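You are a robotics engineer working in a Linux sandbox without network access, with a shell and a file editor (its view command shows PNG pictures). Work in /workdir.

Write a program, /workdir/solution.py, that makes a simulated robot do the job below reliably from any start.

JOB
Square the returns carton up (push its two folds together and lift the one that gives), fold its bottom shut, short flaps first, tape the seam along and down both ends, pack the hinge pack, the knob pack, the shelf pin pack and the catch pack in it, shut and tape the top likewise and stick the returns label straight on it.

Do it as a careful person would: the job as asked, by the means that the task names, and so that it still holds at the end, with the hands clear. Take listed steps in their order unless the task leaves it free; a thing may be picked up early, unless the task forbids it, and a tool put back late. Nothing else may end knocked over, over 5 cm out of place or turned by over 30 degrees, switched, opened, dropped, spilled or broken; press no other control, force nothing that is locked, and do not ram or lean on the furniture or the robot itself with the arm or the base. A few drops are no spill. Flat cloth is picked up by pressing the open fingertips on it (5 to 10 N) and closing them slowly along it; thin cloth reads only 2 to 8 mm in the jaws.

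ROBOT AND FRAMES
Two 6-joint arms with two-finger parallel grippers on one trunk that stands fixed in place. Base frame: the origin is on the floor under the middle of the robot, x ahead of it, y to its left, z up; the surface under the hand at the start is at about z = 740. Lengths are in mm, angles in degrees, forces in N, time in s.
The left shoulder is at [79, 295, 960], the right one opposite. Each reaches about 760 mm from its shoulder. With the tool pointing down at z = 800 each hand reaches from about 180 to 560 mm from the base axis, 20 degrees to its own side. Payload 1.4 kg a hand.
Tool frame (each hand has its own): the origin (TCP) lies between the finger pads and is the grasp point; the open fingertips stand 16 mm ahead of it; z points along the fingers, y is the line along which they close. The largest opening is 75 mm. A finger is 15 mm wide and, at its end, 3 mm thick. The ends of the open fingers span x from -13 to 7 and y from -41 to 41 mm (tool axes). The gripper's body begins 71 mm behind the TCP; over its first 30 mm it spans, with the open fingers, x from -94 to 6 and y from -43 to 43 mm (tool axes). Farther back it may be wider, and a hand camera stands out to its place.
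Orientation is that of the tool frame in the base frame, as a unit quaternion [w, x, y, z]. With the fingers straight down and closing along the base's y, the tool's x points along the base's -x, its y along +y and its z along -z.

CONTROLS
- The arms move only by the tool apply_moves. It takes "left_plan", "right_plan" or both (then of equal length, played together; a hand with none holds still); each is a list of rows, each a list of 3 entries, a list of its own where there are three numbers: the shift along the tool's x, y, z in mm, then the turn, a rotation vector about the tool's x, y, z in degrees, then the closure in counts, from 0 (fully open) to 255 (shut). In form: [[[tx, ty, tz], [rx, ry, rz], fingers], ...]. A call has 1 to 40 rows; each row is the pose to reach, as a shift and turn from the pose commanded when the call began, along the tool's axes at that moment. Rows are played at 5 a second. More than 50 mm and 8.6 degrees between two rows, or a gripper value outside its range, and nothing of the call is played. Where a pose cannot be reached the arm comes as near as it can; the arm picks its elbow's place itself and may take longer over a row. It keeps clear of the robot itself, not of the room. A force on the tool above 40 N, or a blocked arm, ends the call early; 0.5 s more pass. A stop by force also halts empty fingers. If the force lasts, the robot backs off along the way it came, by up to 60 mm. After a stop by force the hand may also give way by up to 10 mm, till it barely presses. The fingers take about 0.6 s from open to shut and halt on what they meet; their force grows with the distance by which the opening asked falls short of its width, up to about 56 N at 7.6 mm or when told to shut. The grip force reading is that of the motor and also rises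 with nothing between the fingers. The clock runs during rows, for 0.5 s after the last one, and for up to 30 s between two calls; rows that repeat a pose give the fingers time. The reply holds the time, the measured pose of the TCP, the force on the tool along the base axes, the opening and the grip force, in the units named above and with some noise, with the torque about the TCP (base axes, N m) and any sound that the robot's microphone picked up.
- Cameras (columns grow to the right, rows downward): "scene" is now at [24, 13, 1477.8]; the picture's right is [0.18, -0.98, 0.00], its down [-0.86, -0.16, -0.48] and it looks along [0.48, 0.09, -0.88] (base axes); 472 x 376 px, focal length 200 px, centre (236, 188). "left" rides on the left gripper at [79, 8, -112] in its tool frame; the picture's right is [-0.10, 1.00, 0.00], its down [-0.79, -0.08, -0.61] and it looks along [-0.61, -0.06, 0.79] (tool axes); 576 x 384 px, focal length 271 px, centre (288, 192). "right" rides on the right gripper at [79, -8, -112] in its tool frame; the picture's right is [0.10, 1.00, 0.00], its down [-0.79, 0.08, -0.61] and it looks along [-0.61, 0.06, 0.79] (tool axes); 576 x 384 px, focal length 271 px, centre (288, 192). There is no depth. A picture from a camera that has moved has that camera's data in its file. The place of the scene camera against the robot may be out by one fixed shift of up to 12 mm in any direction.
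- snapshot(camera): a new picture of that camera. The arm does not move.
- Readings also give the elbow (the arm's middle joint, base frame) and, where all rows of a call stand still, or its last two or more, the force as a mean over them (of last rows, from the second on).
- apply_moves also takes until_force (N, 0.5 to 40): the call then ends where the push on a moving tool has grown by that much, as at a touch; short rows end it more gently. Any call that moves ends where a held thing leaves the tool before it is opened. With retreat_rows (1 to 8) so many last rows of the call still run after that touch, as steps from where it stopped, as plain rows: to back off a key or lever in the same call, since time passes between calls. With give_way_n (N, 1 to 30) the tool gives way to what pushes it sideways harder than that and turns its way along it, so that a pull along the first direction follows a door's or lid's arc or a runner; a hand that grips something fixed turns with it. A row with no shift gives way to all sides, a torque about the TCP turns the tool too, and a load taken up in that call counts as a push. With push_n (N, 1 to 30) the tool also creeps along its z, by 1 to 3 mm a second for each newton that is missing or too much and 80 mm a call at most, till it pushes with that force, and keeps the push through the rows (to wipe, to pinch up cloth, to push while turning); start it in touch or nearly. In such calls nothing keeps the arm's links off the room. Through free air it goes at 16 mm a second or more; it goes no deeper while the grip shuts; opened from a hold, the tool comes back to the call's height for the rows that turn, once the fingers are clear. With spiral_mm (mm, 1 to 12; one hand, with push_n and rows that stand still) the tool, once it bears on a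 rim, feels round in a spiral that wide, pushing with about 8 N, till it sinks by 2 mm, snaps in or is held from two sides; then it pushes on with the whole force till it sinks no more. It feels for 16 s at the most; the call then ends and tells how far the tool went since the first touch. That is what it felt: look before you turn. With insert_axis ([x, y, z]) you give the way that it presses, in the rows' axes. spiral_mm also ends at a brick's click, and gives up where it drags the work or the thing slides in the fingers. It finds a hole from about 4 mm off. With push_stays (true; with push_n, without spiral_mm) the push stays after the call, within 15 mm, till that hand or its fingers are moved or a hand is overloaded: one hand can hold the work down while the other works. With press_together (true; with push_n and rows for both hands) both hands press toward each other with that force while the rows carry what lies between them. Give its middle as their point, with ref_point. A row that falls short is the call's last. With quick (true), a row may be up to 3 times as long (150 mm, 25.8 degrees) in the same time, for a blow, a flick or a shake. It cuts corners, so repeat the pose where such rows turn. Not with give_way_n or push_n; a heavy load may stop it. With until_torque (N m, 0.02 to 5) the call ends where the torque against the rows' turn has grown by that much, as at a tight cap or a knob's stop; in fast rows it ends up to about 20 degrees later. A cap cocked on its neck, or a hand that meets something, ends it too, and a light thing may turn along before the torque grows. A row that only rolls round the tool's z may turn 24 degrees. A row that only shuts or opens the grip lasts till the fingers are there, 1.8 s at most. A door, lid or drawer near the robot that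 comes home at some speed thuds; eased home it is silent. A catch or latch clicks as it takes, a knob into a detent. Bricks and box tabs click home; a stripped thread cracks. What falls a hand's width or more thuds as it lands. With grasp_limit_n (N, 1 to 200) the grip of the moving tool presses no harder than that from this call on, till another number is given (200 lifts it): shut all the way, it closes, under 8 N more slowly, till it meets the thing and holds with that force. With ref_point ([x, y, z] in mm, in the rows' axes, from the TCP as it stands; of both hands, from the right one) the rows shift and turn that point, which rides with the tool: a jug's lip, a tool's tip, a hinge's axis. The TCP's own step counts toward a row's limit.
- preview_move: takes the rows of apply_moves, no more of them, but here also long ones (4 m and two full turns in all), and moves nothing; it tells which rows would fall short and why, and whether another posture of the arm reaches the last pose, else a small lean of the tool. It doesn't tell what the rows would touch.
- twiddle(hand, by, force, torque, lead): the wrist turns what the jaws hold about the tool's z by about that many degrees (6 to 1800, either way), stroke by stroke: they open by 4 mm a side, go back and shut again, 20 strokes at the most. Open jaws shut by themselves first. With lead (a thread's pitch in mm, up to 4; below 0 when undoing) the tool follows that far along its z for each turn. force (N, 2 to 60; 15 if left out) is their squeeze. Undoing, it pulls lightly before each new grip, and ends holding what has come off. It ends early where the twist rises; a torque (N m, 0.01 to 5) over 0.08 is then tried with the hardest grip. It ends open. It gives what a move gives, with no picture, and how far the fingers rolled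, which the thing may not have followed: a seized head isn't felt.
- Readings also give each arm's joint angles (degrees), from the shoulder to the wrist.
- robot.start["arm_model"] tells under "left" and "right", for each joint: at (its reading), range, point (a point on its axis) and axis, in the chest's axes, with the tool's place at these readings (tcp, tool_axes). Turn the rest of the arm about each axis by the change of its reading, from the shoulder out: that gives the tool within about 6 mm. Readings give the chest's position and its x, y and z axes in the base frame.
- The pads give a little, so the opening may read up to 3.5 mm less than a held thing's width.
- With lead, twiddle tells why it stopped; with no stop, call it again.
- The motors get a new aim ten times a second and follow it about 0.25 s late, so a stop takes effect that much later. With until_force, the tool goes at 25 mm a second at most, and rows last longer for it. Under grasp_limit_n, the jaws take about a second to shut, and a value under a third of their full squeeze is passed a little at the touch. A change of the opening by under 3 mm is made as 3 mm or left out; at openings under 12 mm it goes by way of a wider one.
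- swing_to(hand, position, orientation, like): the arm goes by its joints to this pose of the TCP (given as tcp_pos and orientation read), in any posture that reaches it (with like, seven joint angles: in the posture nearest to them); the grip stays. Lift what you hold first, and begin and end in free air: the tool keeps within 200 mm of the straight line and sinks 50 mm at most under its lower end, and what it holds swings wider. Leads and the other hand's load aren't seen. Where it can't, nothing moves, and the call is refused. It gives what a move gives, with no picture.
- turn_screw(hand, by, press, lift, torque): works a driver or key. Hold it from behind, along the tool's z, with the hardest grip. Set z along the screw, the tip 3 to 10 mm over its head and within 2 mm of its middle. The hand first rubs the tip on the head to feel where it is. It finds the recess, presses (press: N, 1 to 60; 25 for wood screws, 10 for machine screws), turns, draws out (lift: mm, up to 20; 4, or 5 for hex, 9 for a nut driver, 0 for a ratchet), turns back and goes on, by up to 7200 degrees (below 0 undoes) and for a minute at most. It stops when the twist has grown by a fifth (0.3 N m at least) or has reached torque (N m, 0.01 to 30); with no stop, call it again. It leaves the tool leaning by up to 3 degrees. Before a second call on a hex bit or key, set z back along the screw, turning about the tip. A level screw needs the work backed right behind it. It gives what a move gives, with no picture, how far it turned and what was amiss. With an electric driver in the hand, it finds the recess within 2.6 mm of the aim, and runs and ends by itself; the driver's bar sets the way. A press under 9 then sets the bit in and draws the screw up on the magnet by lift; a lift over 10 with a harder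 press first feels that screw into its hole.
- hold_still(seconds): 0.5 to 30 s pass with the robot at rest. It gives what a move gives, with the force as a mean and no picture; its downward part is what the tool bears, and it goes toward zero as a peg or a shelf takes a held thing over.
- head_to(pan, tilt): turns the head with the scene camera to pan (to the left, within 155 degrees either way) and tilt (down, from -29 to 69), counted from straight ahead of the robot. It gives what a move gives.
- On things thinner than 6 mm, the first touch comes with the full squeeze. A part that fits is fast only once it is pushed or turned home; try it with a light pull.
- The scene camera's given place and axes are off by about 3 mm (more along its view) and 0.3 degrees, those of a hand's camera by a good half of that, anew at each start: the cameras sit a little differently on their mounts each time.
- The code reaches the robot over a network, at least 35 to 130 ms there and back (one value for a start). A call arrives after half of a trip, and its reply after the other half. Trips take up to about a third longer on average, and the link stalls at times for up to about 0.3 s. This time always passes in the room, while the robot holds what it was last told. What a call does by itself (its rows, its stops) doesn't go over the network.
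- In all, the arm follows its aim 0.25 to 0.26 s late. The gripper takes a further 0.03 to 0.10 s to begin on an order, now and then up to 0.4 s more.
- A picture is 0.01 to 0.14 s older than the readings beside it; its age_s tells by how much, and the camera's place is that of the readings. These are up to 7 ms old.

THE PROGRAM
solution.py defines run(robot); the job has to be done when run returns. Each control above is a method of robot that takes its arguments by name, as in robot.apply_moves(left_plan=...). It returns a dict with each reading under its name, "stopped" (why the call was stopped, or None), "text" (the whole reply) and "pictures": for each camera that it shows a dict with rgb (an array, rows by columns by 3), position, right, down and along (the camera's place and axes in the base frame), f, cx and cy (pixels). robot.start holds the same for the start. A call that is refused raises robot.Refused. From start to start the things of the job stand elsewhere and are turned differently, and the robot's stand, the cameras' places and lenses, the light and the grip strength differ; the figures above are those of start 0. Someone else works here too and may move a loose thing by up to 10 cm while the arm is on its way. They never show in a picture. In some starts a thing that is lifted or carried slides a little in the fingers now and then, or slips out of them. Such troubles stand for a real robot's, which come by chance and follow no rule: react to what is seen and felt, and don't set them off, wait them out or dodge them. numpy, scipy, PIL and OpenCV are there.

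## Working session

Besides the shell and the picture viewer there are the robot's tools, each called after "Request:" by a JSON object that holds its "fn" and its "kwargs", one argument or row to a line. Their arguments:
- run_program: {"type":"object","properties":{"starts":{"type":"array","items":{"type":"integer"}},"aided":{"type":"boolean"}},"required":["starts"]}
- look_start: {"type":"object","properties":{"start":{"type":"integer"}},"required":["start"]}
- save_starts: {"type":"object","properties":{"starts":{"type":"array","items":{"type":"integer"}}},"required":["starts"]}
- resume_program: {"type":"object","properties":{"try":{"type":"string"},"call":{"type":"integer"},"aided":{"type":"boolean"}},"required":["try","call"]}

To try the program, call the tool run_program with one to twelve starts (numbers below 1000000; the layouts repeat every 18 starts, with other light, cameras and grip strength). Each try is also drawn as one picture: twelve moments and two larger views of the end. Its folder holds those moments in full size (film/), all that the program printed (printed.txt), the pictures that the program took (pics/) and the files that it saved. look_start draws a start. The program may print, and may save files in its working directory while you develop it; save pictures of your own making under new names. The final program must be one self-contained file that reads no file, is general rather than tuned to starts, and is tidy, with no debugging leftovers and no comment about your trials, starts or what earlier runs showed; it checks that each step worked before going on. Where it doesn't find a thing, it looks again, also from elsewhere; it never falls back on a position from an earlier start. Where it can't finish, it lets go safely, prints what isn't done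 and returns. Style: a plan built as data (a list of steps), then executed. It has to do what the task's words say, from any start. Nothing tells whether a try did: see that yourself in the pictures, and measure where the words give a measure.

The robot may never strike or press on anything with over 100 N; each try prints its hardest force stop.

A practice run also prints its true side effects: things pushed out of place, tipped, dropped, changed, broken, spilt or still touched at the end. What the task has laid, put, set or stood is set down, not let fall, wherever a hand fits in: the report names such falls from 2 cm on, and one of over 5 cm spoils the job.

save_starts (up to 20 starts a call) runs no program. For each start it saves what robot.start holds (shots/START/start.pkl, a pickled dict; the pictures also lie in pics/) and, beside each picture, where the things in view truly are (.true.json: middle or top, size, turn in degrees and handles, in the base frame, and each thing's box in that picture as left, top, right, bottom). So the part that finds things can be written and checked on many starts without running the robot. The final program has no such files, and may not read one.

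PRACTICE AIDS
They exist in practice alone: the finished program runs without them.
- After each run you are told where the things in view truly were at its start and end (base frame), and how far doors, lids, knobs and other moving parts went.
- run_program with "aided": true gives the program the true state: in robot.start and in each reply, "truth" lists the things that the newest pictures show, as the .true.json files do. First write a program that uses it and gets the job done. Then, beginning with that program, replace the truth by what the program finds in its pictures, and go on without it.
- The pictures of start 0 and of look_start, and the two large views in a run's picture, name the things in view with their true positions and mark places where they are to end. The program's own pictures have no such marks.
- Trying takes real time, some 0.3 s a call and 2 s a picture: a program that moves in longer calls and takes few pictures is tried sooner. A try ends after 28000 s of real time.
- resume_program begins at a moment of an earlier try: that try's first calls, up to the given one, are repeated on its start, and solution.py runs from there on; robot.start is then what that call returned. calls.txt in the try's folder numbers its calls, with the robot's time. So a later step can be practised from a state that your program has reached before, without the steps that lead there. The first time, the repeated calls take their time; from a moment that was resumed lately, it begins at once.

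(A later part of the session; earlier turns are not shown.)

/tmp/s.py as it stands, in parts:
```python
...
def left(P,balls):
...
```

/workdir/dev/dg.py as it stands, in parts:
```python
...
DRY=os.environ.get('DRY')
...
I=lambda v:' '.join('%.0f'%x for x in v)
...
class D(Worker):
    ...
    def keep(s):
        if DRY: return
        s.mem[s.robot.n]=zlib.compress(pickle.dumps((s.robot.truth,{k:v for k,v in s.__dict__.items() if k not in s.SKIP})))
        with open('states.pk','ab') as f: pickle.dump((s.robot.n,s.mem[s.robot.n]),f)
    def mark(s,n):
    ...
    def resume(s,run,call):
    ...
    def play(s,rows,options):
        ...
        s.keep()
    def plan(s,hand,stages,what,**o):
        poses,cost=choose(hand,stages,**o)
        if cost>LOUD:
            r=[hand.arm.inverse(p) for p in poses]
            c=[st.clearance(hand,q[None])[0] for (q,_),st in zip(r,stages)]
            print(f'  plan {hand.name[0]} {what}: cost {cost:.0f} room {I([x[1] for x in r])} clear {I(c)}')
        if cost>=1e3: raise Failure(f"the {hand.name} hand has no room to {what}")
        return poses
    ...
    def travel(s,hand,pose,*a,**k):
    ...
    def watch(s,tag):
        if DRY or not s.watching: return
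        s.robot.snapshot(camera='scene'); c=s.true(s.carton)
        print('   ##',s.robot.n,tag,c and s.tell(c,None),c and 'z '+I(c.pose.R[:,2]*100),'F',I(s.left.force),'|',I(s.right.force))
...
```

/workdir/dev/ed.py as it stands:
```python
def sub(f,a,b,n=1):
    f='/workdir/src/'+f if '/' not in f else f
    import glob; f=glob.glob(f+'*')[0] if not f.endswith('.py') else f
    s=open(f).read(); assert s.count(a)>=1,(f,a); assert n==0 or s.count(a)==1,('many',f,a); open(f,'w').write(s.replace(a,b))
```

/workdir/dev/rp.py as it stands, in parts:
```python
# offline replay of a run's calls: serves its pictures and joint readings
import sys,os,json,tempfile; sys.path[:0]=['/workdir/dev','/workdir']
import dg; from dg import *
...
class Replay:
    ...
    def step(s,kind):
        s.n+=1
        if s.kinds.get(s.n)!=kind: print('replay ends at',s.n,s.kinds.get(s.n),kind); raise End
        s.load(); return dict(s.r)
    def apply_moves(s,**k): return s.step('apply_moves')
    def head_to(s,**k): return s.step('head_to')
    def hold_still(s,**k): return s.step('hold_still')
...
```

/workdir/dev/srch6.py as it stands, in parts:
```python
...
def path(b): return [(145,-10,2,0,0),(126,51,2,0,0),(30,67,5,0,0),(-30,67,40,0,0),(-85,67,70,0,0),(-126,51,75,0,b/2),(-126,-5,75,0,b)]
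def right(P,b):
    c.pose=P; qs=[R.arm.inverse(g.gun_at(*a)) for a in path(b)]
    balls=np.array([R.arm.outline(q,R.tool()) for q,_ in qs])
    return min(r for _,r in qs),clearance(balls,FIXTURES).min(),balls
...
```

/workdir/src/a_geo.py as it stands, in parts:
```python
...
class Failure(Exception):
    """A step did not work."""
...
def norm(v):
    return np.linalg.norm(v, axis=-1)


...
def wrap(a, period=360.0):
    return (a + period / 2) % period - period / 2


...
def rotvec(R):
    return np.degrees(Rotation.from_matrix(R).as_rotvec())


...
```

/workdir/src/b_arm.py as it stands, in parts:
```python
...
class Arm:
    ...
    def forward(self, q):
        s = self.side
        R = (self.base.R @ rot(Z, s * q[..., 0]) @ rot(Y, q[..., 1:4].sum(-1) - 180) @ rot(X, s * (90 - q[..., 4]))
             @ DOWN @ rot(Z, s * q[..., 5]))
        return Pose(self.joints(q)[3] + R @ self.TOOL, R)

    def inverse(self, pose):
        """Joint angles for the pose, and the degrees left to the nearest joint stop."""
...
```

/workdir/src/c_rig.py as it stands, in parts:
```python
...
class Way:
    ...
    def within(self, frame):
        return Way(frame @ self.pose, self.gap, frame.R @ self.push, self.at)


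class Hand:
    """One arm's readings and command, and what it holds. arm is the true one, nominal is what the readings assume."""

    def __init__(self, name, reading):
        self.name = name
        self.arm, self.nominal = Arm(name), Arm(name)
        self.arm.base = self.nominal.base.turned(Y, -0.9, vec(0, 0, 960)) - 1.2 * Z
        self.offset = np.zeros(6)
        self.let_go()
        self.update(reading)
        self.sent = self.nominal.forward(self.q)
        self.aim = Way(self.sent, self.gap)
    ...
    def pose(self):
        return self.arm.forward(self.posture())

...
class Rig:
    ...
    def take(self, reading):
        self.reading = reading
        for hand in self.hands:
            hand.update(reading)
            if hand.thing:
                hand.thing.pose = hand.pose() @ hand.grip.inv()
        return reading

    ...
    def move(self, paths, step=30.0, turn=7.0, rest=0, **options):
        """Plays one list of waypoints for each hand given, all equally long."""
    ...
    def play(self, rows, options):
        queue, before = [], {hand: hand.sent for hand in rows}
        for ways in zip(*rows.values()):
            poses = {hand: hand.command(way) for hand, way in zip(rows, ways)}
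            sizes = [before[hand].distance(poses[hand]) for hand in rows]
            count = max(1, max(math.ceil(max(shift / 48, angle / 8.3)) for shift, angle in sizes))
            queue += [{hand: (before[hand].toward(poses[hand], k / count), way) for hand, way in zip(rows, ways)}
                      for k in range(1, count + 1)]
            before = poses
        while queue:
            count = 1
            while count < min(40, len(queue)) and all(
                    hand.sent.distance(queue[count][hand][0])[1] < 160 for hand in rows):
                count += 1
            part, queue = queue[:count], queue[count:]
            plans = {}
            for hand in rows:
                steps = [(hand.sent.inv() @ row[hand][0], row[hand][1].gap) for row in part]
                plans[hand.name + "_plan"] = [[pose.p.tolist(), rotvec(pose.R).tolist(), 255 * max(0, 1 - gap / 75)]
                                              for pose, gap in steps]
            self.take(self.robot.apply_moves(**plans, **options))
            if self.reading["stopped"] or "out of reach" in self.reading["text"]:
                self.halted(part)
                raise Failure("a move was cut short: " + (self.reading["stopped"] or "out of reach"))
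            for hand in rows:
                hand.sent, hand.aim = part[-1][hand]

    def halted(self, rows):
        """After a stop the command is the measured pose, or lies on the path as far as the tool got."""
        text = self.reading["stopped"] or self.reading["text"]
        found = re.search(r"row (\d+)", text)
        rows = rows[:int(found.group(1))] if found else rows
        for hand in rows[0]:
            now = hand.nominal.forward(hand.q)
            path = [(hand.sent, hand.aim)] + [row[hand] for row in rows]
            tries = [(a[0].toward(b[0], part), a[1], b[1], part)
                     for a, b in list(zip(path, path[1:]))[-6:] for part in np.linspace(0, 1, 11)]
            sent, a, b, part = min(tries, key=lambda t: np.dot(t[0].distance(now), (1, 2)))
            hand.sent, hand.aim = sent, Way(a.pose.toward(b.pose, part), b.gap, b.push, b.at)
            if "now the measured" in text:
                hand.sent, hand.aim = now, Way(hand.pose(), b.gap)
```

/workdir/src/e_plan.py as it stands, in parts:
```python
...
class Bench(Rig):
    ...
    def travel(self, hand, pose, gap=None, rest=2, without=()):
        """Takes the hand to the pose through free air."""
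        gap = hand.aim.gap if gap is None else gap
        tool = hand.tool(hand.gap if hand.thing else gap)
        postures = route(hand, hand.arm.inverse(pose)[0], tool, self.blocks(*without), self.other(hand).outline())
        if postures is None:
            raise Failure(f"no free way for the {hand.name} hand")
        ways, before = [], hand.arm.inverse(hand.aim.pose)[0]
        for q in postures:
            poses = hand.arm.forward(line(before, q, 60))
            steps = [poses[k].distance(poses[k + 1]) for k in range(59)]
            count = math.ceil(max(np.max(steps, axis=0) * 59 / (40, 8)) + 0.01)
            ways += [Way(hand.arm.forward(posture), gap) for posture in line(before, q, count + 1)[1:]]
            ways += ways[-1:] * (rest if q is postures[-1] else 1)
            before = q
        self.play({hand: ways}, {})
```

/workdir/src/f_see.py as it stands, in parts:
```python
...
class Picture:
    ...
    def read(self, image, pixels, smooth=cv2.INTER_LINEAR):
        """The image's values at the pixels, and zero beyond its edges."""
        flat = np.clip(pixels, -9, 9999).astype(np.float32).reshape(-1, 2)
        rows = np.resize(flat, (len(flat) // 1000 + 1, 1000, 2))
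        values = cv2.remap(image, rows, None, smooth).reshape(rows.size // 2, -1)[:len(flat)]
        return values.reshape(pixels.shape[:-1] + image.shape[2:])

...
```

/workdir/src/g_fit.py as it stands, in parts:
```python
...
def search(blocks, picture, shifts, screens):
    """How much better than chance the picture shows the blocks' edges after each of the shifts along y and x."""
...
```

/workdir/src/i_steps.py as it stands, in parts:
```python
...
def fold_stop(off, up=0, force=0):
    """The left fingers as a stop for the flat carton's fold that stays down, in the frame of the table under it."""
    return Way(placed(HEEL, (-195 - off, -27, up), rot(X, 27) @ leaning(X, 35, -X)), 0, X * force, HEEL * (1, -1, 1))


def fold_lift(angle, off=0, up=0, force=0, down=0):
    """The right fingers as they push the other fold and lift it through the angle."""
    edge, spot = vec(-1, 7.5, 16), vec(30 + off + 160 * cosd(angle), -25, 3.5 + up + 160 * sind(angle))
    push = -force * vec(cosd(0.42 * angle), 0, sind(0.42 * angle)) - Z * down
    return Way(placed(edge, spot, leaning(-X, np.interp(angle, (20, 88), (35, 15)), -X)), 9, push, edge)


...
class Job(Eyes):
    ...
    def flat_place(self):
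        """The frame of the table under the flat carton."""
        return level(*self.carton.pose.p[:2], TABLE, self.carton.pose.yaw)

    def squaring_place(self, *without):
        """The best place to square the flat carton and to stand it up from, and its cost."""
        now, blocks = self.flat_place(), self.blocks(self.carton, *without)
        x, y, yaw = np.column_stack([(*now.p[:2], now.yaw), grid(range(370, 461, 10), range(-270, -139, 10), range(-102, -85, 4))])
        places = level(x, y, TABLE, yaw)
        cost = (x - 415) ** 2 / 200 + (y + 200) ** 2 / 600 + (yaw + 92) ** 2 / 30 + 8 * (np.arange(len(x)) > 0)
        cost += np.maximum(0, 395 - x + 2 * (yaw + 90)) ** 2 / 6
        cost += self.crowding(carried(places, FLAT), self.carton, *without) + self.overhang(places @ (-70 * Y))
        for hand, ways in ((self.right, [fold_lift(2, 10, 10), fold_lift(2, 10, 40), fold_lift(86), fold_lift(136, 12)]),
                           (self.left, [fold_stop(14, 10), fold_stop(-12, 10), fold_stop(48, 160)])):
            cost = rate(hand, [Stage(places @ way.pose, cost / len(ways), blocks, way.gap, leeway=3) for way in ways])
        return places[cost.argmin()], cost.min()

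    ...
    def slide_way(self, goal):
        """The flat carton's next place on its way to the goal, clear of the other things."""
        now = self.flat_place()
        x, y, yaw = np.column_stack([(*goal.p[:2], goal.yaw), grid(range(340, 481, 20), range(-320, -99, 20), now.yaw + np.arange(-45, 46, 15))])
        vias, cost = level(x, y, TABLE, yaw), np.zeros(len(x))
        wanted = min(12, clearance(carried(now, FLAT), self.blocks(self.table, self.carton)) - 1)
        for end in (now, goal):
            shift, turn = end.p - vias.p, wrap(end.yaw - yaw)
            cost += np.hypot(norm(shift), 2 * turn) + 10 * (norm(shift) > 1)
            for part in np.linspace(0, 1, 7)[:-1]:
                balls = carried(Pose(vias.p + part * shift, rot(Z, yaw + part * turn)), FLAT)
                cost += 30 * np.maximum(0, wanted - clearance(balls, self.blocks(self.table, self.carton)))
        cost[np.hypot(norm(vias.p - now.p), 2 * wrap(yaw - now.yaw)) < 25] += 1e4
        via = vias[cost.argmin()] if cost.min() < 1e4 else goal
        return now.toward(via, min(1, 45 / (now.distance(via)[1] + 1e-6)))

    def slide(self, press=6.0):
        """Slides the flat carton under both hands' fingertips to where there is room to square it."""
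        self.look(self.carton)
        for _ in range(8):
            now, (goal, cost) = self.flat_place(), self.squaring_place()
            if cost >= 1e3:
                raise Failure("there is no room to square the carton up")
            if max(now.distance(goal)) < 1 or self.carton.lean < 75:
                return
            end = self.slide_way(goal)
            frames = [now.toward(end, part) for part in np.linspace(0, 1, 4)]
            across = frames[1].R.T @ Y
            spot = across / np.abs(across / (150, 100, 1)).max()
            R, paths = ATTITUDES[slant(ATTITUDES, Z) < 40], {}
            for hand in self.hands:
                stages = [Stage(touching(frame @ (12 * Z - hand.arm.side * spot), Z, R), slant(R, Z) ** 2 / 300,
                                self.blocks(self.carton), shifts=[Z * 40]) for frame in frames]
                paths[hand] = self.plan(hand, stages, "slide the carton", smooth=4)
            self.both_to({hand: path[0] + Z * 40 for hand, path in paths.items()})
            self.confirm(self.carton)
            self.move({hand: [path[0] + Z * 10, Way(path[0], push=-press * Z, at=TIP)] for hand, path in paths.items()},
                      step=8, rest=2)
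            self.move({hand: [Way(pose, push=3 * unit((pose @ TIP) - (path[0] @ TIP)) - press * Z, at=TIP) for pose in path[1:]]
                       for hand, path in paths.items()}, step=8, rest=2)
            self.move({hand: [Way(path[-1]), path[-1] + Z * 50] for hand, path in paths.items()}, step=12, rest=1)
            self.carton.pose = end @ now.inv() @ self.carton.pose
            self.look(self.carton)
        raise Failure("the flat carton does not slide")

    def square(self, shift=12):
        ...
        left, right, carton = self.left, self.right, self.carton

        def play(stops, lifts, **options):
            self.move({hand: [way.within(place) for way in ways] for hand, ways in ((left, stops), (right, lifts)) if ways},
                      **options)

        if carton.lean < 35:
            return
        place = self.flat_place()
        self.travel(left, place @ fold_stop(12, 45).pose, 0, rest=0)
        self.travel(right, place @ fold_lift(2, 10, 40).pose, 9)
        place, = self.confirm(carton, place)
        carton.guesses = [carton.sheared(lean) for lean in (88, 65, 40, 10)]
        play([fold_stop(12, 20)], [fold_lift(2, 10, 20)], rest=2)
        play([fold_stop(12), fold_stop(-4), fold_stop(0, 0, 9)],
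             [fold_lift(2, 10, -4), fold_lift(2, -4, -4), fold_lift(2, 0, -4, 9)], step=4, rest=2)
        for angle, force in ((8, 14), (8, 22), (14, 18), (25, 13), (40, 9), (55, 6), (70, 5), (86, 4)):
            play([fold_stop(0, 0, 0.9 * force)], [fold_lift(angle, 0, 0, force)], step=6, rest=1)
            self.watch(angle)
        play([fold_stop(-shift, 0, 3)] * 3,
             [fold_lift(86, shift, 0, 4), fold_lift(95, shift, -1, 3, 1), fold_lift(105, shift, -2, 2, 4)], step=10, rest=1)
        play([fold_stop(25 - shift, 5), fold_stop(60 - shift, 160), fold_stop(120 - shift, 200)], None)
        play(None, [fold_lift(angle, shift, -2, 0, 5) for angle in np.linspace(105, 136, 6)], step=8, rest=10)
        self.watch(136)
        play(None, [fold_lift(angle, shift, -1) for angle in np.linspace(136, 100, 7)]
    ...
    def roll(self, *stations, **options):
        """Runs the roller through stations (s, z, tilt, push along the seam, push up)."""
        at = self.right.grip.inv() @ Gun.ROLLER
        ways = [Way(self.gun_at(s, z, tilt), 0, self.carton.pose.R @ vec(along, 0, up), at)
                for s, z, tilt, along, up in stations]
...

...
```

```bash
cd /workdir; cat > /tmp/p.py <<'EOF'
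import sys; sys.path.insert(0,'/workdir/dev')
from ed import sub
sub('i_','''    def squaring_place(self, *without):
        """The best place to square the flat carton and to stand it up from, and its cost."""''','''    def squaring_place(self, *without, bother=8):
        """The best place to square the flat carton and to stand it up from, and its cost. Moving it costs bother."""''')
sub('i_','+ 8 * (np.arange(len(x)) > 0)','+ bother * (np.arange(len(x)) > 0)')
sub('i_','''        cost[np.hypot(norm(vias.p - now.p), 2 * wrap(yaw - now.yaw)) < 25] += 1e4
        via = vias[cost.argmin()] if cost.min() < 1e4 else goal
''','''        cost[1:] += 1e4 * (np.hypot(norm(vias.p - now.p), 2 * wrap(yaw - now.yaw)) < 30)[1:]
        via = vias[cost.argmin()]
''')
sub('i_','''        for _ in range(8):
            now, (goal, cost) = self.flat_place(), self.squaring_place()
''','''        for count in range(8):
            now, (goal, cost) = self.flat_place(), self.squaring_place(bother=8 + 5 * count)
''')
sub('i_','''                       for hand, path in paths.items()}, step=8, rest=2)
            self.move({hand: [Way(path[-1]), path[-1] + Z * 50]''','''                       for hand, path in paths.items()}, step=8, rest=2)
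            for _ in range(2):
                lags = {hand: (hand.aim.pose @ TIP - hand.pose() @ TIP) * (1, 1, 0) for hand in paths}
                self.move({hand: [Way(push=hand.aim.push + lag * min(0.4, 4 / (norm(lag) + 1e-6)), at=TIP)]
                           for hand, lag in lags.items()}, step=4, rest=1)
            self.move({hand: [Way(path[-1]), path[-1] + Z * 50]''')
sub('i_','''            self.move({hand: [way.within(place) for way in ways] for hand, ways in ((left, stops), (right, lifts)) if ways},
                      **options)
''','''            self.move({hand: [way.within(frame) for way in ways]
                       for hand, frame, ways in ((left, place + Z * floor, stops), (right, place, lifts)) if ways}, **options)
''')
sub('i_','''        place = self.flat_place()
        self.travel(left''','''        place, floor = self.flat_place(), 0
        self.travel(left''')
sub('i_','''        play([fold_stop(12), fold_stop(-4), fold_stop(0, 0, 9)],
             [fold_lift(2, 10, -4), fold_lift(2, -4, -4), fold_lift(2, 0, -4, 9)], step=4, rest=2)
''','''        play([fold_stop(12, -4)], [fold_lift(2, 10, -4)], step=4, rest=2)
        floor = (left.pose() @ HEEL)[2] + 1 - TABLE
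        self.watch(f"floor {floor:.1f}")
        play([fold_stop(12), fold_stop(-4), fold_stop(0, 0, 9)],
             [fold_lift(2, 10, -4), fold_lift(2, -4, -4), fold_lift(2, 0, -4, 9)], step=4, rest=2)
''')
sub('/workdir/dev/dg.py','''        if DRY or not s.watching: return
''','''        if DRY: return
        if not s.watching: return print('   ##',tag,'F',I(s.left.force),'|',I(s.right.force)) if str(tag).startswith('floor') else 0
''')
EOF
python3 /tmp/p.py; cat runs/092_start0*/log.txt | cut -c1-200 | head -40; ./mk - 0 0 99; time ./drall 3 13
```

```text
STEP 0 find the things 0
  gauge 2 4 0 0.0 errs 2 0 1 1 0 1 1 1
== survey at call 34, clock 70, real 171, cpu 41
STEP 1 lay the tape gun ready 34
   look 37 sr 0.82 tape g 440 -506 769 y21 ERR -1 1 0|0 0 -0 moved 1 0
   look 42 sr 0.81 tape g 441 -508 826 y20 ERR 1 0 -2|0 1 -1 moved 2 0
      slip 2 0 gap 21.9/56
   look 45 sr 0.75 tape g 347 -666 833 y19 ERR -1 -1 -0|-1 1 0 tilt1 moved 4 1
      slip 5 1 gap 21.9/56
   look 51 sr 0.80 tape g 347 -660 769 y20 ERR 0 0 0|0 -0 0 moved 3 0
== park_gun at call 51, clock 121, real 228, cpu 43
STEP 2 square the carton up 51
   look 52 s 0.76 carton 417 -170 746 y-75 [88 0 0 0 0] moved 2 1
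   look 57 slr 0.69 carton 419 -171 746 y-75 [88 0 0 0 0] ERR 1 -1 0|-1 -0 -0 [0 0 0 0 0] moved 3 0
   look 63 slr 0.68 carton 421 -198 746 y-93 [88 0 0 0 0] ERR 1 1 1|-1 0 0 [0 0 0 0 0] moved 10 4
   look 69 slr 0.68 carton 421 -198 746 y-94 [88 0 0 0 0] ERR 1 1 0|-1 0 -0 [-0 0 0 0 0] moved 0 0
   look 75 slr 0.71 carton 407 -186 746 y-93 [88 0 0 0 0] ERR 1 1 0|-1 0 0 [0 0 0 0 0] moved 9 1
   look 80 slr 0.68 carton 406 -188 746 y-93 [88 0 0 0 0] ERR -0 -2 0|-1 0 -0 [0 0 0 0 0] moved 3 1
   look 86 slr 0.67 carton 401 -225 746 y-94 [88 0 0 0 0] ERR 0 -1 1|-1 0 -1 [0 0 0 0 0] moved 3 1
== slide at call 86, clock 176, real 310, cpu 56
   look 91 slr 0.72 carton 402 -224 746 y-93 [88 0 0 0 0] ERR 2 -0 0|-1 0 0 [-0 0 0 0 0] moved 1 1
   look 108 slr 0.70 carton 404 -166 824 y-94 [4 2 0 -2 5] ERR -2 -2 1|-1 0 1 [0 2 0 -2 0] moved 8 1
== square at call 108, clock 227, real 394, cpu 58
STEP 3 stand it bottom up 108
  grip l stand the carton up: cost 60 room 16 19 29 36 52 34 33 31 30 12 clear 16 8 26 15 11 11 11 7 7 40
   look 113 sl 0.78 carton 404 -172 825 y-95 [-1 5 3 -0 5] ERR -1 -8 2|-1 0 1 [-4 5 3 -0 4] moved 7 0
[120] l p=527 -54 997 e=-6 0 8|-1 4 1 F=0 -1 0 g=40/0 q=23 46 59 26 28 -22
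    STOP 120 clock: 259.6
left_tcp_pos: [523.3, -49.7, 1000.8]
left_orientation: [0.357, 0.5, 0.635, -0.468]
left_contact_force: [0.0, -0.9, 0.1]
left_mean force: [0.24, -0.31, 0.54]
left_torque: [0.0, 0.01, 0.0]
left_finger_gap: 39.8
left_finger_force: 0.1
left_joint angles: [23.2, 46.0, 0.0, 58.6, 25.6, 28.3, 
stand it bottom up: a move was cut short: out of reach
   look 127 s 0.68 carton 449 -117 874 y-85 [12 1 -0 -5 -1] moved 86 90
   look 128 s 0.74 carton 446 -118 875 y-83 [14 1 -2 -7 -0] moved 3 2
                                                                                                 ~~~~~~~~~~~~~~~~~^^^^^^^^^^^^^^^

 3 park_gun 350 -660 20 slide 380 -260 -94  grip l stand the carton up: cost 59 room 8 12 22 37 50 28 27 26 24 24 clear 10 8 18 8 8 8 8 8 8 39 stand_up 400 -160 -94 shift 134  plan l fold the flaps: cost 41 room 43 45 47 49 52 55 46 clear 36 16 16 16 16 16 6 tape turn_over shift 55 400 -220 -94  plan l fold the flaps: cost 44 room 17 12 22 4 15 clear 29 13 13 10 8  plan l hold the carton: cost 50 room 52 clear 2 tape
 13 park_gun 350 -660 20 slide 410 -196 -92  grip l stand the carton up: cost 59 room 13 16 23 30 51 34 33 31 30 16 clear 18 7 26 16 11 11 11 7 7 40 stand_up 450 -130 -86 shift 134  plan l fold the flaps: cost 31 room 53 53 53 40 43 47 46 clear 36 16 16 16 16 15 8 tape turn_over shift 55 450 -210 -90  plan l fold the flaps: cost 42 room 23 18 13 9 5 clear 23 9 9 6 8  plan l hold the carton: cost 46 room 43 clear 3 ta
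real	0m34.457s
user	1m3.501s
sys	0m0.872s
```

```bash
cd /workdir; PRE='
    try: g.go(L, Way(gap=40), rest=4)
    except Failure: pass
    print(g.reading["text"])' ./mk 092_start0 119 0 0; cat solution.py; ls runs | tail -8
```

```text
import sys; sys.path.insert(0,'/workdir/dev')
from dg import *
def run(robot):
    g=D(robot); L,R=g.hands; g.watching=False; g.cheat=False
    g.resume('092_start0',119)
    
    try: g.go(L, Way(gap=40), rest=4)
    except Failure: pass
    print(g.reading["text"])
    steps(g,0,0)
    
    away(g)
090_start5
091_start5
092_start0
092_start1
092_start10
092_start13
092_start16
092_start3
```

Request:
{"fn": "resume_program", "kwargs": {
  "try": "092_start0",
  "call": 119,
  "aided": true
}}

```text
start 0: the program ran to its end; ended at 267 s after 3 calls; force stops 0; side effects: none; picture: runs/093_start0/film.png
truly, at the start (base frame, mm): returns carton middle [394.0, -98.0, 742.0], turned -74.0 degrees; hinge pack middle [396.0, 376.0, 760.0], turned -41.0 degrees; returns carton inside top [349.0, -111.0, 823.0], turned -74.0 degrees; knob pack middle [369.0, 116.0, 759.0], turned -6.0 degrees; shelf pin pack middle [284.0, 226.0, 755.0], turned -34.0 degrees; catch pack middle [513.0, 266.0, 757.0], turned 178.0 degrees; returns label middle [460.0, 149.0, 815.0], turned -90.0 degrees; label feeder middle [486.0, 149.0, 777.0], turned -90.0 degrees; returns carton left bottom flap middle [300.0, -93.0, 748.0], turned to 0.0 degrees (shut 90.0, open 0.0); returns carton front bottom flap middle [304.0, -123.0, 742.0], turned to 0.0 degrees (shut 90.0, open 0.0); returns carton left wall middle [386.0, -69.0, 748.0], turned to 2.0 degrees (shut 90.0, open 0.0); returns carton left top flap middle [472.0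, -44.0, 748.0], turned to 0.0 degrees (shut 90.0, open 0.0); returns carton back bottom flap middle [348.0, -277.0, 751.0], turned to 0.0 degrees (shut 90.0, open 0.0); returns carton front top flap middle [484.0, -72.0, 742.0], turned to 0.0 degrees (shut 90.0, open 0.0); returns carton back wall middle [438.0, -251.0, 751.0], turned to 178.0 degrees (shut 90.0, open 0.0); returns carton back top flap middle [528.0, -226.0, 751.0], turned to 0.0 degrees (shut 90.0, open 0.0)
truly, at the end (base frame, mm): returns carton middle [361.0, -110.0, 874.0], turned -84.0 degrees; hinge pack middle [396.0, 376.0, 760.0], turned -41.0 degrees; knob pack middle [369.0, 116.0, 759.0], turned -6.0 degrees; shelf pin pack middle [284.0, 226.0, 755.0], turned -34.0 degrees; catch pack middle [513.0, 266.0, 757.0], turned 178.0 degrees; returns label middle [460.0, 149.0, 815.0], turned -90.0 degrees; returns carton front bottom flap middle [362.0, -110.0, 968.0], turned to 0.3 degrees (shut 90.0, open 0.0)
truly, parts that move: returns carton left bottom flap turns from 90 (shut) to 0 (open) degrees: 0 at the start, -0.2 to 0 on the way, -0.2 at the end; returns carton front bottom flap turns from 90 (shut) to 0 (open) degrees: 0 at the start, 0 to 0.4 on the way, 0.3 at the end; returns carton left wall turns from 90 (shut) to 0 (open) degrees: 2 at the start, 2 to 135 on the way, 77.1 at the end; returns carton left top flap turns from 90 (shut) to 0 (open) degrees: 0 at the start, 0 to 0 on the way, -0 at the end; returns carton back bottom flap turns from 90 (shut) to 0 (open) degrees: 0 at the start, -20 to 0 on the way, -8.6 at the end; returns carton front top flap turns from 90 (shut) to 0 (open) degrees: 0 at the start, 0 to 4.5 on the way, 1.3 at the end; returns carton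 back wall turns from 90 (shut) to 0 (open) degrees: 178 at the start, 45 to 178 on the way, 102.9 at the end; returns carton back top flap turns from 90 (shut) to 0 (open) degrees: 0 at the start, 0 to 0.3 on the way, 0.3 at the end
```

```bash
cd /workdir; ./lg 1 400 | tail -14
```

```text
right_contact_force: [0.1, 0.2, -0.3]
right_mean force: [-0.3, 0.13, 0.19]
right_torque: [-0.02, 0.05, -0.02]
right_finger_gap: 9.9
right_finger_force: 0.1
right_joint angles: [-0.7, -30.4, 0.0, 74.7, 60.8, 88.3, -2.7]
right_elbow: [-53.9, -298.9, 1188.1]
left joints allow a turn about the tool's z of: [90.0, -140.0]
chest position: [0.1, -0.1, 960.1]
chest axes: [[1.0, 0.0, 0.0], [0.0, 1.0, 0.0], [0.0, 0.0, 1.0]]
head pan, tilt: [-9.9, 62.0]
STEP 15 take the hands away 120
== aside at call 121, clock 264, real 8, cpu 1
END 121 264 done
```

```bash
cd /workdir; ./lg 1 400 | head -22 | grep -v "^right_\|^left_[tocm]"
```

```text
/workdir/runs/093_start0
clock: 260.4
left_finger_gap: 39.8
left_finger_force: 0.4
left_joint angles: [23.3, 46.7, 0.0, 58.1, 25.7, 28.9, -25.8]
left_elbow: [255.1, 216.0, 1141.1]
left joints allow a turn about the tool's z of: [90.0, -140.0]
chest position: [0.1, -0.1, 960.1]
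```

```bash
cd /workdir; grep -rhi "out of reach" runs/*/log.txt runs/*/printed.txt 2>/dev/null | grep -v "cut short: out" | sed 's/[0-9]\+/N/g' | cut -c1-420 | sort | uniq -c | sort -rn | head -8; ls runs/092_start0; sed -n 118,124p runs/092_start0/calls.txt
```

```text
      6     TEXT ["left hand out of reach, approached as far as the arm can: row N (row N: the arm would meet the robot's body; short by N.N mm and N.N degrees)"] 
      2     TEXT ["right hand out of reach, approached as far as the arm can: row N (row N: the arm would meet the robot's body; short by N.N mm and N.N degrees)"] 
      2     TEXT N ['left hand out of reach, approached as far as the arm can: row N (row N: the arm would meet the other arm; short by N.N mm and N.N degrees)'] 
      1     TEXT N ['right hand out of reach, approached as far as the arm can: row N (row N: joint N at its end (N is at the shoulder); short by N.N mm and N.N degrees)', 'hardest press of base, trunk or arm so far: N N'] 
calls.txt
film
film.png
log.txt
look108.pk
look113.pk
look127.pk
look128.pk
look37.pk
look42.pk
look45.pk
look51.pk
look52.pk
look57.pk
look63.pk
look69.pk
look75.pk
look80.pk
look86.pk
look91.pk
pics
printed.txt
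solution.py
states.pk
118 255.6 s apply_moves
119 257.8 s apply_moves
120 259.6 s apply_moves
121 260.8 s apply_moves
122 262.4 s apply_moves
123 263.7 s apply_moves
124 265.3 s apply_moves
```

```bash
cd /workdir; cat > /tmp/q.py <<'EOF'
import sys; sys.path.insert(0,'/workdir/dev')
from rp import *
for run,a,b in (('092_start0',112,135),):
    r=Replay(run)
    for k in sorted(r.mem):
        if a<=k<=b:
            h=pickle.loads(zlib.decompress(r.mem[k]))[1]['hands'][0]
            n=h.nominal.forward(h.q); d=h.sent.inv()@n
            print(k,I(h.q),'| cmd',I(h.nominal.inverse(h.sent)[0]),'|',I(n.p-h.sent.p),'|',I(rotvec(d.R)),I(h.force),h.gap)
EOF
python3 /tmp/q.py; grep -A3 STOP runs/092_start3/log.txt | head -3;  grep -B1 STOP runs/092_start3/log.txt runs/092_start10/log.txt
```

```text
114 54 23 145 -67 65 -60 | cmd 54 23 146 -67 65 -61 | 2 -1 4 | -1 -0 0 -3 2 1 53.8
115 54 13 144 -57 65 -63 | cmd 54 13 144 -55 65 -61 | 2 -2 6 | -1 -0 3 -0 0 -2 2.8
116 27 30 73 22 34 -27 | cmd 27 30 73 21 33 -26 | 4 2 -2 | -1 1 1 -5 2 -3 2.8
117 27 32 76 20 34 -26 | cmd 26 32 76 18 33 -25 | 0 1 -1 | -1 1 0 -0 0 0 2.8
118 25 38 68 21 31 -25 | cmd 25 39 68 21 31 -26 | -1 1 3 | -0 -0 -1 -5 1 1 2.8
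119 23 46 59 26 28 -23 | cmd 23 47 58 25 29 -26 | -6 -0 8 | 1 -0 -3 -4 3 4 2.8
120 23 46 59 26 28 -22 | cmd 23 47 58 25 29 -26 | -6 1 9 | 1 -1 -4 0 -1 0 39.8
121 23 47 57 26 28 -19 | cmd 23 46 59 26 28 -22 | 2 -0 3 | -0 -0 -2 -7 2 -1 55.7
122 19 47 46 42 25 -24 | cmd 20 44 50 41 26 -27 | 7 0 -4 | 0 -0 -4 0 -1 -2 55.7
123 19 47 46 42 25 -24 | cmd 20 44 50 41 26 -27 | 6 1 -4 | 0 -0 -4 2 -1 -1 55.7
124 19 47 46 42 25 -24 | cmd 20 44 50 41 26 -27 | 6 1 -3 | 0 -0 -4 2 -0 -0 55.7
125 -1 -22 63 67 87 2 | cmd -0 -30 75 61 88 2 | 15 -1 14 | 0 3 -0 -0 -0 1 55.7
126 -1 -22 63 67 87 2 | cmd -0 -30 75 61 88 2 | 15 0 14 | 0 3 -0 1 0 2 55.7
    STOP 467 clock: 862.9
left_tcp_pos: [488.7, -113.7, 1000.0]
left_orientation: [0.387, 0.506, 0.565, -0.524]
runs/092_start3/log.txt-[467] l p=485 -113 998 e=-7 3 13|-1 4 -0 F=-0 -0 0 g=40/0 q=30 44 72 -6 26 -7
runs/092_start3/log.txt:    STOP 467 clock: 862.9
--
runs/092_start10/log.txt-[138] l p=516 -84 996 e=-8 -0 8|-0 5 1 F=-1 0 0 g=40/0 q=28 48 56 25 34 -18
runs/092_start10/log.txt:    STOP 138 clock: 336.1
```

```bash
cd /workdir; POST='
    L.sent=L.sent+vec(8,5,0)
    r=g.robot.swing_to(hand="left",position=L.sent.p.tolist(),orientation=np.roll(Rotation.from_matrix(L.sent.R).as_quat(),1).tolist(),like=g.reading["left_joint angles"]); g.take(r)
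    print([l for l in r["text"].split("\n") if not l.startswith(("left_","right_","chest"))],I(L.nominal.forward(L.q).p-L.sent.p),r["left_tcp_pos"],L.nominal.forward(L.q).p)
    g.go(L,L.aim.pose+Z*20,rest=2); print(I(L.nominal.forward(L.q).p-L.sent.p))' ./mk 092_start0 108 3 4
```

```text
(no output)
```

Request:
{"fn": "resume_program", "kwargs": {
  "try": "092_start0",
  "call": 108
}}

```text
start 0: the program ran to its end; ended at 281 s after 24 calls; force stops 0; side effects: none; picture: runs/094_start0/film.png
truly, at the start (base frame, mm): returns carton middle [394.0, -98.0, 742.0], turned -74.0 degrees; hinge pack middle [396.0, 376.0, 760.0], turned -41.0 degrees; returns carton inside top [349.0, -111.0, 823.0], turned -74.0 degrees; knob pack middle [369.0, 116.0, 759.0], turned -6.0 degrees; shelf pin pack middle [284.0, 226.0, 755.0], turned -34.0 degrees; catch pack middle [513.0, 266.0, 757.0], turned 178.0 degrees; returns label middle [460.0, 149.0, 815.0], turned -90.0 degrees; label feeder middle [486.0, 149.0, 777.0], turned -90.0 degrees; returns carton left bottom flap middle [300.0, -93.0, 748.0], turned to 0.0 degrees (shut 90.0, open 0.0); returns carton front bottom flap middle [304.0, -123.0, 742.0], turned to 0.0 degrees (shut 90.0, open 0.0); returns carton left wall middle [386.0, -69.0, 748.0], turned to 2.0 degrees (shut 90.0, open 0.0); returns carton left top flap middle [472.0, -44.0, 748.0], turned to 0.0 degrees (shut 90.0, open 0.0); returns carton back bottom flap middle [348.0, -277.0, 751.0], turned to 0.0 degrees (shut 90.0, open 0.0); returns carton front top flap middle [484.0, -72.0, 742.0], turned to 0.0 degrees (shut 90.0, open 0.0); returns carton back wall middle [438.0, -251.0, 751.0], turned to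 178.0 degrees (shut 90.0, open 0.0); returns carton back top flap middle [528.0, -226.0, 751.0], turned to 0.0 degrees (shut 90.0, open 0.0)
truly, at the end (base frame, mm): returns carton left bottom flap middle [432.0, -6.0, 964.0], turned to -0.2 degrees (shut 90.0, open 0.0); returns carton back bottom flap middle [534.0, -125.0, 967.0], turned to -8.7 degrees (shut 90.0, open 0.0)
truly, parts that move: returns carton left bottom flap turns from 90 (shut) to 0 (open) degrees: 0 at the start, -0.2 to 0 on the way, -0.2 at the end; returns carton front bottom flap turns from 90 (shut) to 0 (open) degrees: 0 at the start, 0 to 0.4 on the way, 0.3 at the end; returns carton left wall turns from 90 (shut) to 0 (open) degrees: 2 at the start, 2 to 135 on the way, 75.2 at the end; returns carton left top flap turns from 90 (shut) to 0 (open) degrees: 0 at the start, 0 to 0 on the way, -0 at the end; returns carton back bottom flap turns from 90 (shut) to 0 (open) degrees: 0 at the start, -19.6 to 0 on the way, -8.7 at the end; returns carton front top flap turns from 90 (shut) to 0 (open) degrees: 0 at the start, 0 to 1.3 on the way, 1.3 at the end; returns carton back wall turns from 90 (shut) to 0 (open) degrees: 178 at the start, 45 to 178 on the way, 104.8 at the end; returns carton back top flap turns from 90 (shut) to 0 (open) degrees: 0 at the start, 0 to 0.1 on the way, 0.1 at the end
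```

```bash
cd /workdir; ./lg 1 400 | tail -22
```

```text
/workdir/runs/094_start0
STEP 3 stand it bottom up 108
  grip l stand the carton up: cost 60 room 16 19 29 36 52 34 33 31 30 12 clear 16 8 26 15 11 11 11 7 7 40
   look 113 sl 0.78 carton 405 -172 826 y-94 [-1 5 2 0 4] moved 7 0
[120] l p=526 -54 996 e=-7 0 7|-1 4 1 F=-0 1 -1 g=40/0 q=23 46 58 26 28 -22
    STOP 120 ["left hand out of reach, approached as far as the arm can: row 1 (row 1: the arm can't take that pose from this posture; short by 0.0 mm and 4.0 degrees)"]
stand it bottom up: a move was cut short: out of reach
   look 127 s 0.65 carton 448 -100 875 y-81 [6 -3 1 -4 2] moved 98 91
   look 128 s 0.70 carton 449 -114 876 y-82 [15 1 -2 -7 0] moved 14 1
== recovered at call 129, clock 270, real 76, cpu 8
STEP 15 take the hands away 129
END 129 270 done
['clock: 276.9', 'head pan, tilt: [-9.9, 62.0]'] -8 -5 0 [393.4, 97.4, 950.4] [391.9  85.6 954.6]
-0 -0 -20
```

```bash
cd /workdir; cat > /tmp/p.py <<'EOF'
import sys; sys.path.insert(0,'/workdir/dev')
from ed import sub
sub('c_','''            if self.reading["stopped"] or "out of reach" in self.reading["text"]:
                self.halted(part)
                raise Failure("a move was cut short: " + (self.reading["stopped"] or "out of reach"))
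''','''            short = re.search(r"out of reach.*?row (\\d+).*?short by ([\\d.]+) mm and ([\\d.]+)", self.reading["text"])
            if self.reading["stopped"] or short:
                self.halted(part)
                if self.reading["stopped"] or max(float(short[2]), float(short[3])) > 8:
                    raise Failure("a move was cut short: " + (self.reading["stopped"] or "out of reach"))
                return self.play({hand: [row[hand][1] for row in part[int(short[1]):] + queue] for hand in rows}, options)
''')
sub('c_','''            if "now the measured" in text:
                hand.sent, hand.aim = now, Way(hand.pose(), b.gap)
''','''            if "now the measured" in text or f"{hand.name} hand out of reach" in text:
                hand.sent, hand.aim = now, Way(hand.pose(), b.gap)
            hand.adrift = True

    def anchor(self, hand):
        """Gives the hand's command anew, as a place, since a halt leaves it known only roughly."""
        with contextlib.suppress(self.robot.Refused):
            self.take(self.robot.swing_to(hand=hand.name, position=hand.sent.p.tolist(),
                                          orientation=np.roll(Rotation.from_matrix(hand.sent.R).as_quat(), 1).tolist(),
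                                          like=list(self.reading[hand.name + "_joint angles"])))
            hand.adrift = False
''')
sub('c_','''    """One arm's readings and command, and what it holds. arm is the true one, nominal is what the readings assume."""
''','''    """One arm's readings and command, and what it holds. arm is the true one, nominal is what the readings assume."""
    adrift = False
''')
sub('c_','''        text = self.reading["stopped"] or self.reading["text"]
''','''        text = self.reading["stopped"] or re.search(".*out of reach.*", self.reading["text"])[0]
''')
sub('e_','''        self.play({hand: ways}, {})''','''        self.play({hand: ways}, {})
        if hand.adrift:
            self.anchor(hand)''')
sub('/workdir/mk','''    $( [ "$1" != "-" ] && echo "g.resume('$1',$2)" )
''','''    $( [ "$1" != "-" ] && echo "g.resume('$1',$2); L,R=g.hands" )
''') if False else None
s=open('/workdir/mk').read().replace('''"g.resume('$1',$2)"''','''"g.resume('$1',$2); L,R=g.hands"'''); open('/workdir/mk','w').write(s)
sub('/workdir/dev/dg.py','''    def plan(s,hand''','''    def anchor(s,hand):
        e=lambda:I(hand.nominal.forward(hand.q).p-hand.sent.p); a=e(); super().anchor(hand); print('    anchor',hand.name,a,'->',e(),hand.adrift)
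    def plan(s,hand''')
sub('/workdir/dev/rp.py','''    def head_to(''','''    def swing_to(s,**k): return s.step('swing_to')
    def head_to(''')
EOF
python3 /tmp/p.py; W=False ./mk 092_start0 108 3 99; cat solution.py
```

```text
import sys; sys.path.insert(0,'/workdir/dev')
from dg import *
def run(robot):
    g=D(robot); L,R=g.hands; g.watching=False; g.cheat=False
    g.resume('092_start0',108); L,R=g.hands
    
    steps(g,3,99)
    
    away(g)
```

Request:
{"fn": "resume_program", "kwargs": {
  "try": "092_start0",
  "call": 108,
  "aided": true
}}

```text
start 0: the program ran to its end; ended at 1193 s after 528 calls; force stops 0; side effects: none; picture: runs/095_start0/film.png
truly, at the start (base frame, mm): returns carton middle [394.0, -98.0, 742.0], turned -74.0 degrees; hinge pack middle [396.0, 376.0, 760.0], turned -41.0 degrees; returns carton inside top [349.0, -111.0, 823.0], turned -74.0 degrees; knob pack middle [369.0, 116.0, 759.0], turned -6.0 degrees; shelf pin pack middle [284.0, 226.0, 755.0], turned -34.0 degrees; catch pack middle [513.0, 266.0, 757.0], turned 178.0 degrees; returns label middle [460.0, 149.0, 815.0], turned -90.0 degrees; label feeder middle [486.0, 149.0, 777.0], turned -90.0 degrees; returns carton left bottom flap middle [300.0, -93.0, 748.0], turned to 0.0 degrees (shut 90.0, open 0.0); returns carton front bottom flap middle [304.0, -123.0, 742.0], turned to 0.0 degrees (shut 90.0, open 0.0); returns carton left wall middle [386.0, -69.0, 748.0], turned to 2.0 degrees (shut 90.0, open 0.0); returns carton left top flap middle [472.0, -44.0, 748.0], turned to 0.0 degrees (shut 90.0, open 0.0); returns carton back bottom flap middle [348.0, -277.0, 751.0], turned to 0.0 degrees (shut 90.0, open 0.0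); returns carton front top flap middle [484.0, -72.0, 742.0], turned to 0.0 degrees (shut 90.0, open 0.0); returns carton back wall middle [438.0, -251.0, 751.0], turned to 178.0 degrees (shut 90.0, open 0.0); returns carton back top flap middle [528.0, -226.0, 751.0], turned to 0.0 degrees (shut 90.0, open 0.0)
truly, at the end (base frame, mm): returns carton middle [534.0, -206.0, 795.0], turned -89.0 degrees; returns label middle [407.0, -212.0, 850.0], turned 179.0 degrees
truly, parts that move: returns carton left bottom flap turns from 90 (shut) to 0 (open) degrees: 0 at the start, -1.2 to 149.6 on the way, 89.8 at the end; returns carton front bottom flap turns from 90 (shut) to 0 (open) degrees: 0 at the start, -8.8 to 90.3 on the way, 90 at the end; returns carton left wall turns from 90 (shut) to 0 (open) degrees: 2 at the start, 2 to 89.7 on the way, 89.7 at the end; returns carton left top flap turns from 90 (shut) to 0 (open) degrees: 0 at the start, -0.9 to 135.7 on the way, 90 at the end; returns carton back bottom flap turns from 90 (shut) to 0 (open) degrees: 0 at the start, -19.9 to 90.3 on the way, 90 at the end; returns carton front top flap turns from 90 (shut) to 0 (open) degrees: 0 at the start, -0.7 to 90.3 on the way, 90.2 at the end; returns carton back wall turns from 90 (shut) to 0 (open) degrees: 178 at the start, 90.3 to 178 on the way, 90.3 at the end; returns carton back top flap turns from 90 (shut) to 0 (open) degrees: 0 at the start, 0 to 90.3 on the way, 90.3 at the end
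```

```bash
cd /workdir; ./sm 1 200; grep anchor runs/095*/log.txt
```

```text
## 095_start0
  look 113 sl 0.78 carton 404 -172 825 y-94 [-1 5 3 -0 5] ERR -1 -9 2|-1 0 1 [-4 5 3 -0 4] moved 7 0
  (stand_up@ 124) anchor left 10 -5 -9 -> 2 -3 -1 False
  (crease_long@ 223) look 243 slr 0.78 tape g 476 -344 999 y-118 ERR 1 -1 -3|41 -81 -39 tilt88 moved 7 1
  (tape@ 265) look 299 slr 0.69 carton 364 -231 795 y-89 [2 83 88 91 70] ERR 1 -1 0|0 -0 -1 [1 -7 -2 1 -20] moved 21 0
  (crease_long@ 551) look 571 slr 0.78 tape g 462 -412 920 y-125 ERR 1 -1 -2|36 -83 -37 tilt88 moved 7 1
  TEXT 573 ['heard: rip, snap, rip, rip, rip, rip']
  (aside@ 635) END 635 1190 done
    anchor left 10 -5 -9 -> 2 -3 -1 False
```

View /workdir/runs/095_start0/film.png

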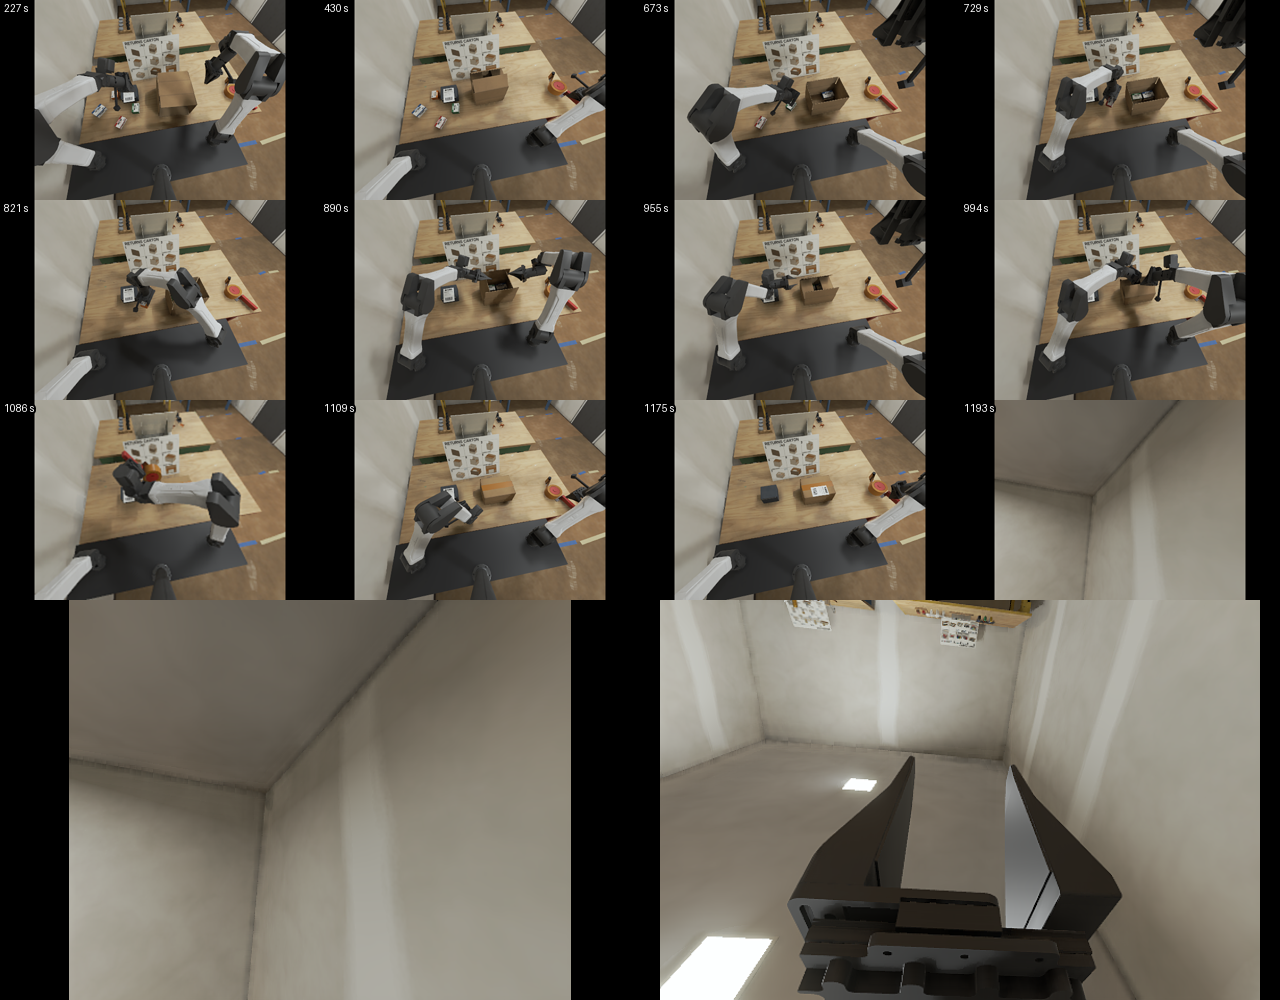

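```bash
cd /workdir; grep -n "TEXT\|between" runs/095*/log.txt | cut -c1-160; sed -n '/STEP 12/,$p' runs/095*/log.txt | cut -c1-150; ls runs/095*/film
```

```text
35:    TEXT 245 ['heard: rip, rip, rip, rip']
36:    TEXT 252 ['heard: rip']
137:    TEXT 572 ['heard: rip']
138:    TEXT 573 ['heard: rip, snap, rip, rip, rip, rip']
140:    TEXT 579 ['heard: rip']
141:    TEXT 580 ['heard: rip']
STEP 12 tape the top 551
   look 555 sr 0.80 tape g 345 -660 769 y20 ERR 1 0 0|0 -0 0 moved 3 0
   look 560 sr 0.79 tape g 343 -662 824 y20 ERR -0 -0 0|-1 2 0 moved 3 2
      slip 3 2 gap 21.9/56
   look 563 sl 0.85 carton 456 -204 793 y-89 [-1 87 87 43 46] ERR 2 -2 -2|0 0 -1 [-1 -0 0 -0 0] moved 3 0
   look 568 sl 0.77 carton 454 -207 795 y-89 [-1 79 87 90 91] ERR 1 -4 0|0 0 -1 [-1 -11 -3 -1 1] moved 3 0
   look 571 slr 0.78 tape g 462 -412 920 y-125 ERR 1 -1 -2|36 -83 -37 tilt88 moved 7 1
      slip 7 1 gap 21.9/56
    TEXT 572 ['heard: rip']
    TEXT 573 ['heard: rip, snap, rip, rip, rip, rip']
  plan l hold the carton: cost 46 room 43 clear 3
    TEXT 579 ['heard: rip']
    TEXT 580 ['heard: rip']
   look 588 sr 0.78 tape g 348 -663 834 y19 ERR 0 1 -2|-0 -1 -1 tilt2 moved 9 3
      slip 6 2 gap 21.9/56
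   look 593 s 0.71 carton 454 -203 795 y-89 [-1 85 87 71 89] moved 3 0
== tape at call 593, clock 1103, real 1596, cpu 82
STEP 13 stick the label on 593
   look 596 sl 0.84 label  488 151 777 y-90 ERR -0 -2 0|0 0 0 moved 1 0
== take_label at call 599, clock 1117, real 1618, cpu 83
   look 602 sl 0.65 carton 454 -204 794 y-90 [-1 80 85 62 89] ERR -1 -2 -1|0 0 -1 [-0 0 -5 -28 -2] moved 1 1
== stick_label at call 617, clock 1163, real 1746, cpu 86
STEP 14 put the tape gun back 617
   look 620 sr 0.80 tape g 341 -662 769 y20 ERR -1 0 0|0 -0 0 moved 4 0
   look 625 sr 0.76 tape g 342 -664 824 y20 ERR -1 -0 0|-1 1 0 moved 2 1
      slip 1 1 gap 21.9/56
   look 628 sr 0.81 tape g 438 -502 827 y22 ERR -0 0 -1|1 -0 -0 tilt2 moved 3 1
      slip 4 1 gap 21.9/56
   look 634 sr 0.82 tape g 434 -508 769 y20 ERR 0 0 0|0 0 -1 moved 6 1
== return_gun at call 634, clock 1185, real 1785, cpu 88
STEP 15 take the hands away 634
== aside at call 635, clock 1190, real 1789, cpu 88
END 635 1190 done
00_227s.png
01_430s.png
02_673s.png
03_729s.png
04_821s.png
05_890s.png
06_955s.png
07_994s.png
08_1086s.png
09_1109s.png
10_1175s.png
11_1193s.png
```

```bash
cd /workdir; POST='
    c=g.carton.pose
    for nm,t,w,h in (("top",(0,0,55),-Z,R),("endR",(114,0,10),c.R@vec(-1,0,-.5),R),("endL",(-114,0,10),c.R@vec(1,0,-.5),L)):
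        p=g.peek(c@t,w,(200,250,300),[h]); cv2.imwrite(nm+".png",p.rgb[:,:,::-1]); pickle.dump(slim(p),open(nm+".pkl","wb"))
    g.aside(); g.snap("scene","sc")' ./mk 095_start0 635 0 0
```

```text
(no output)
```

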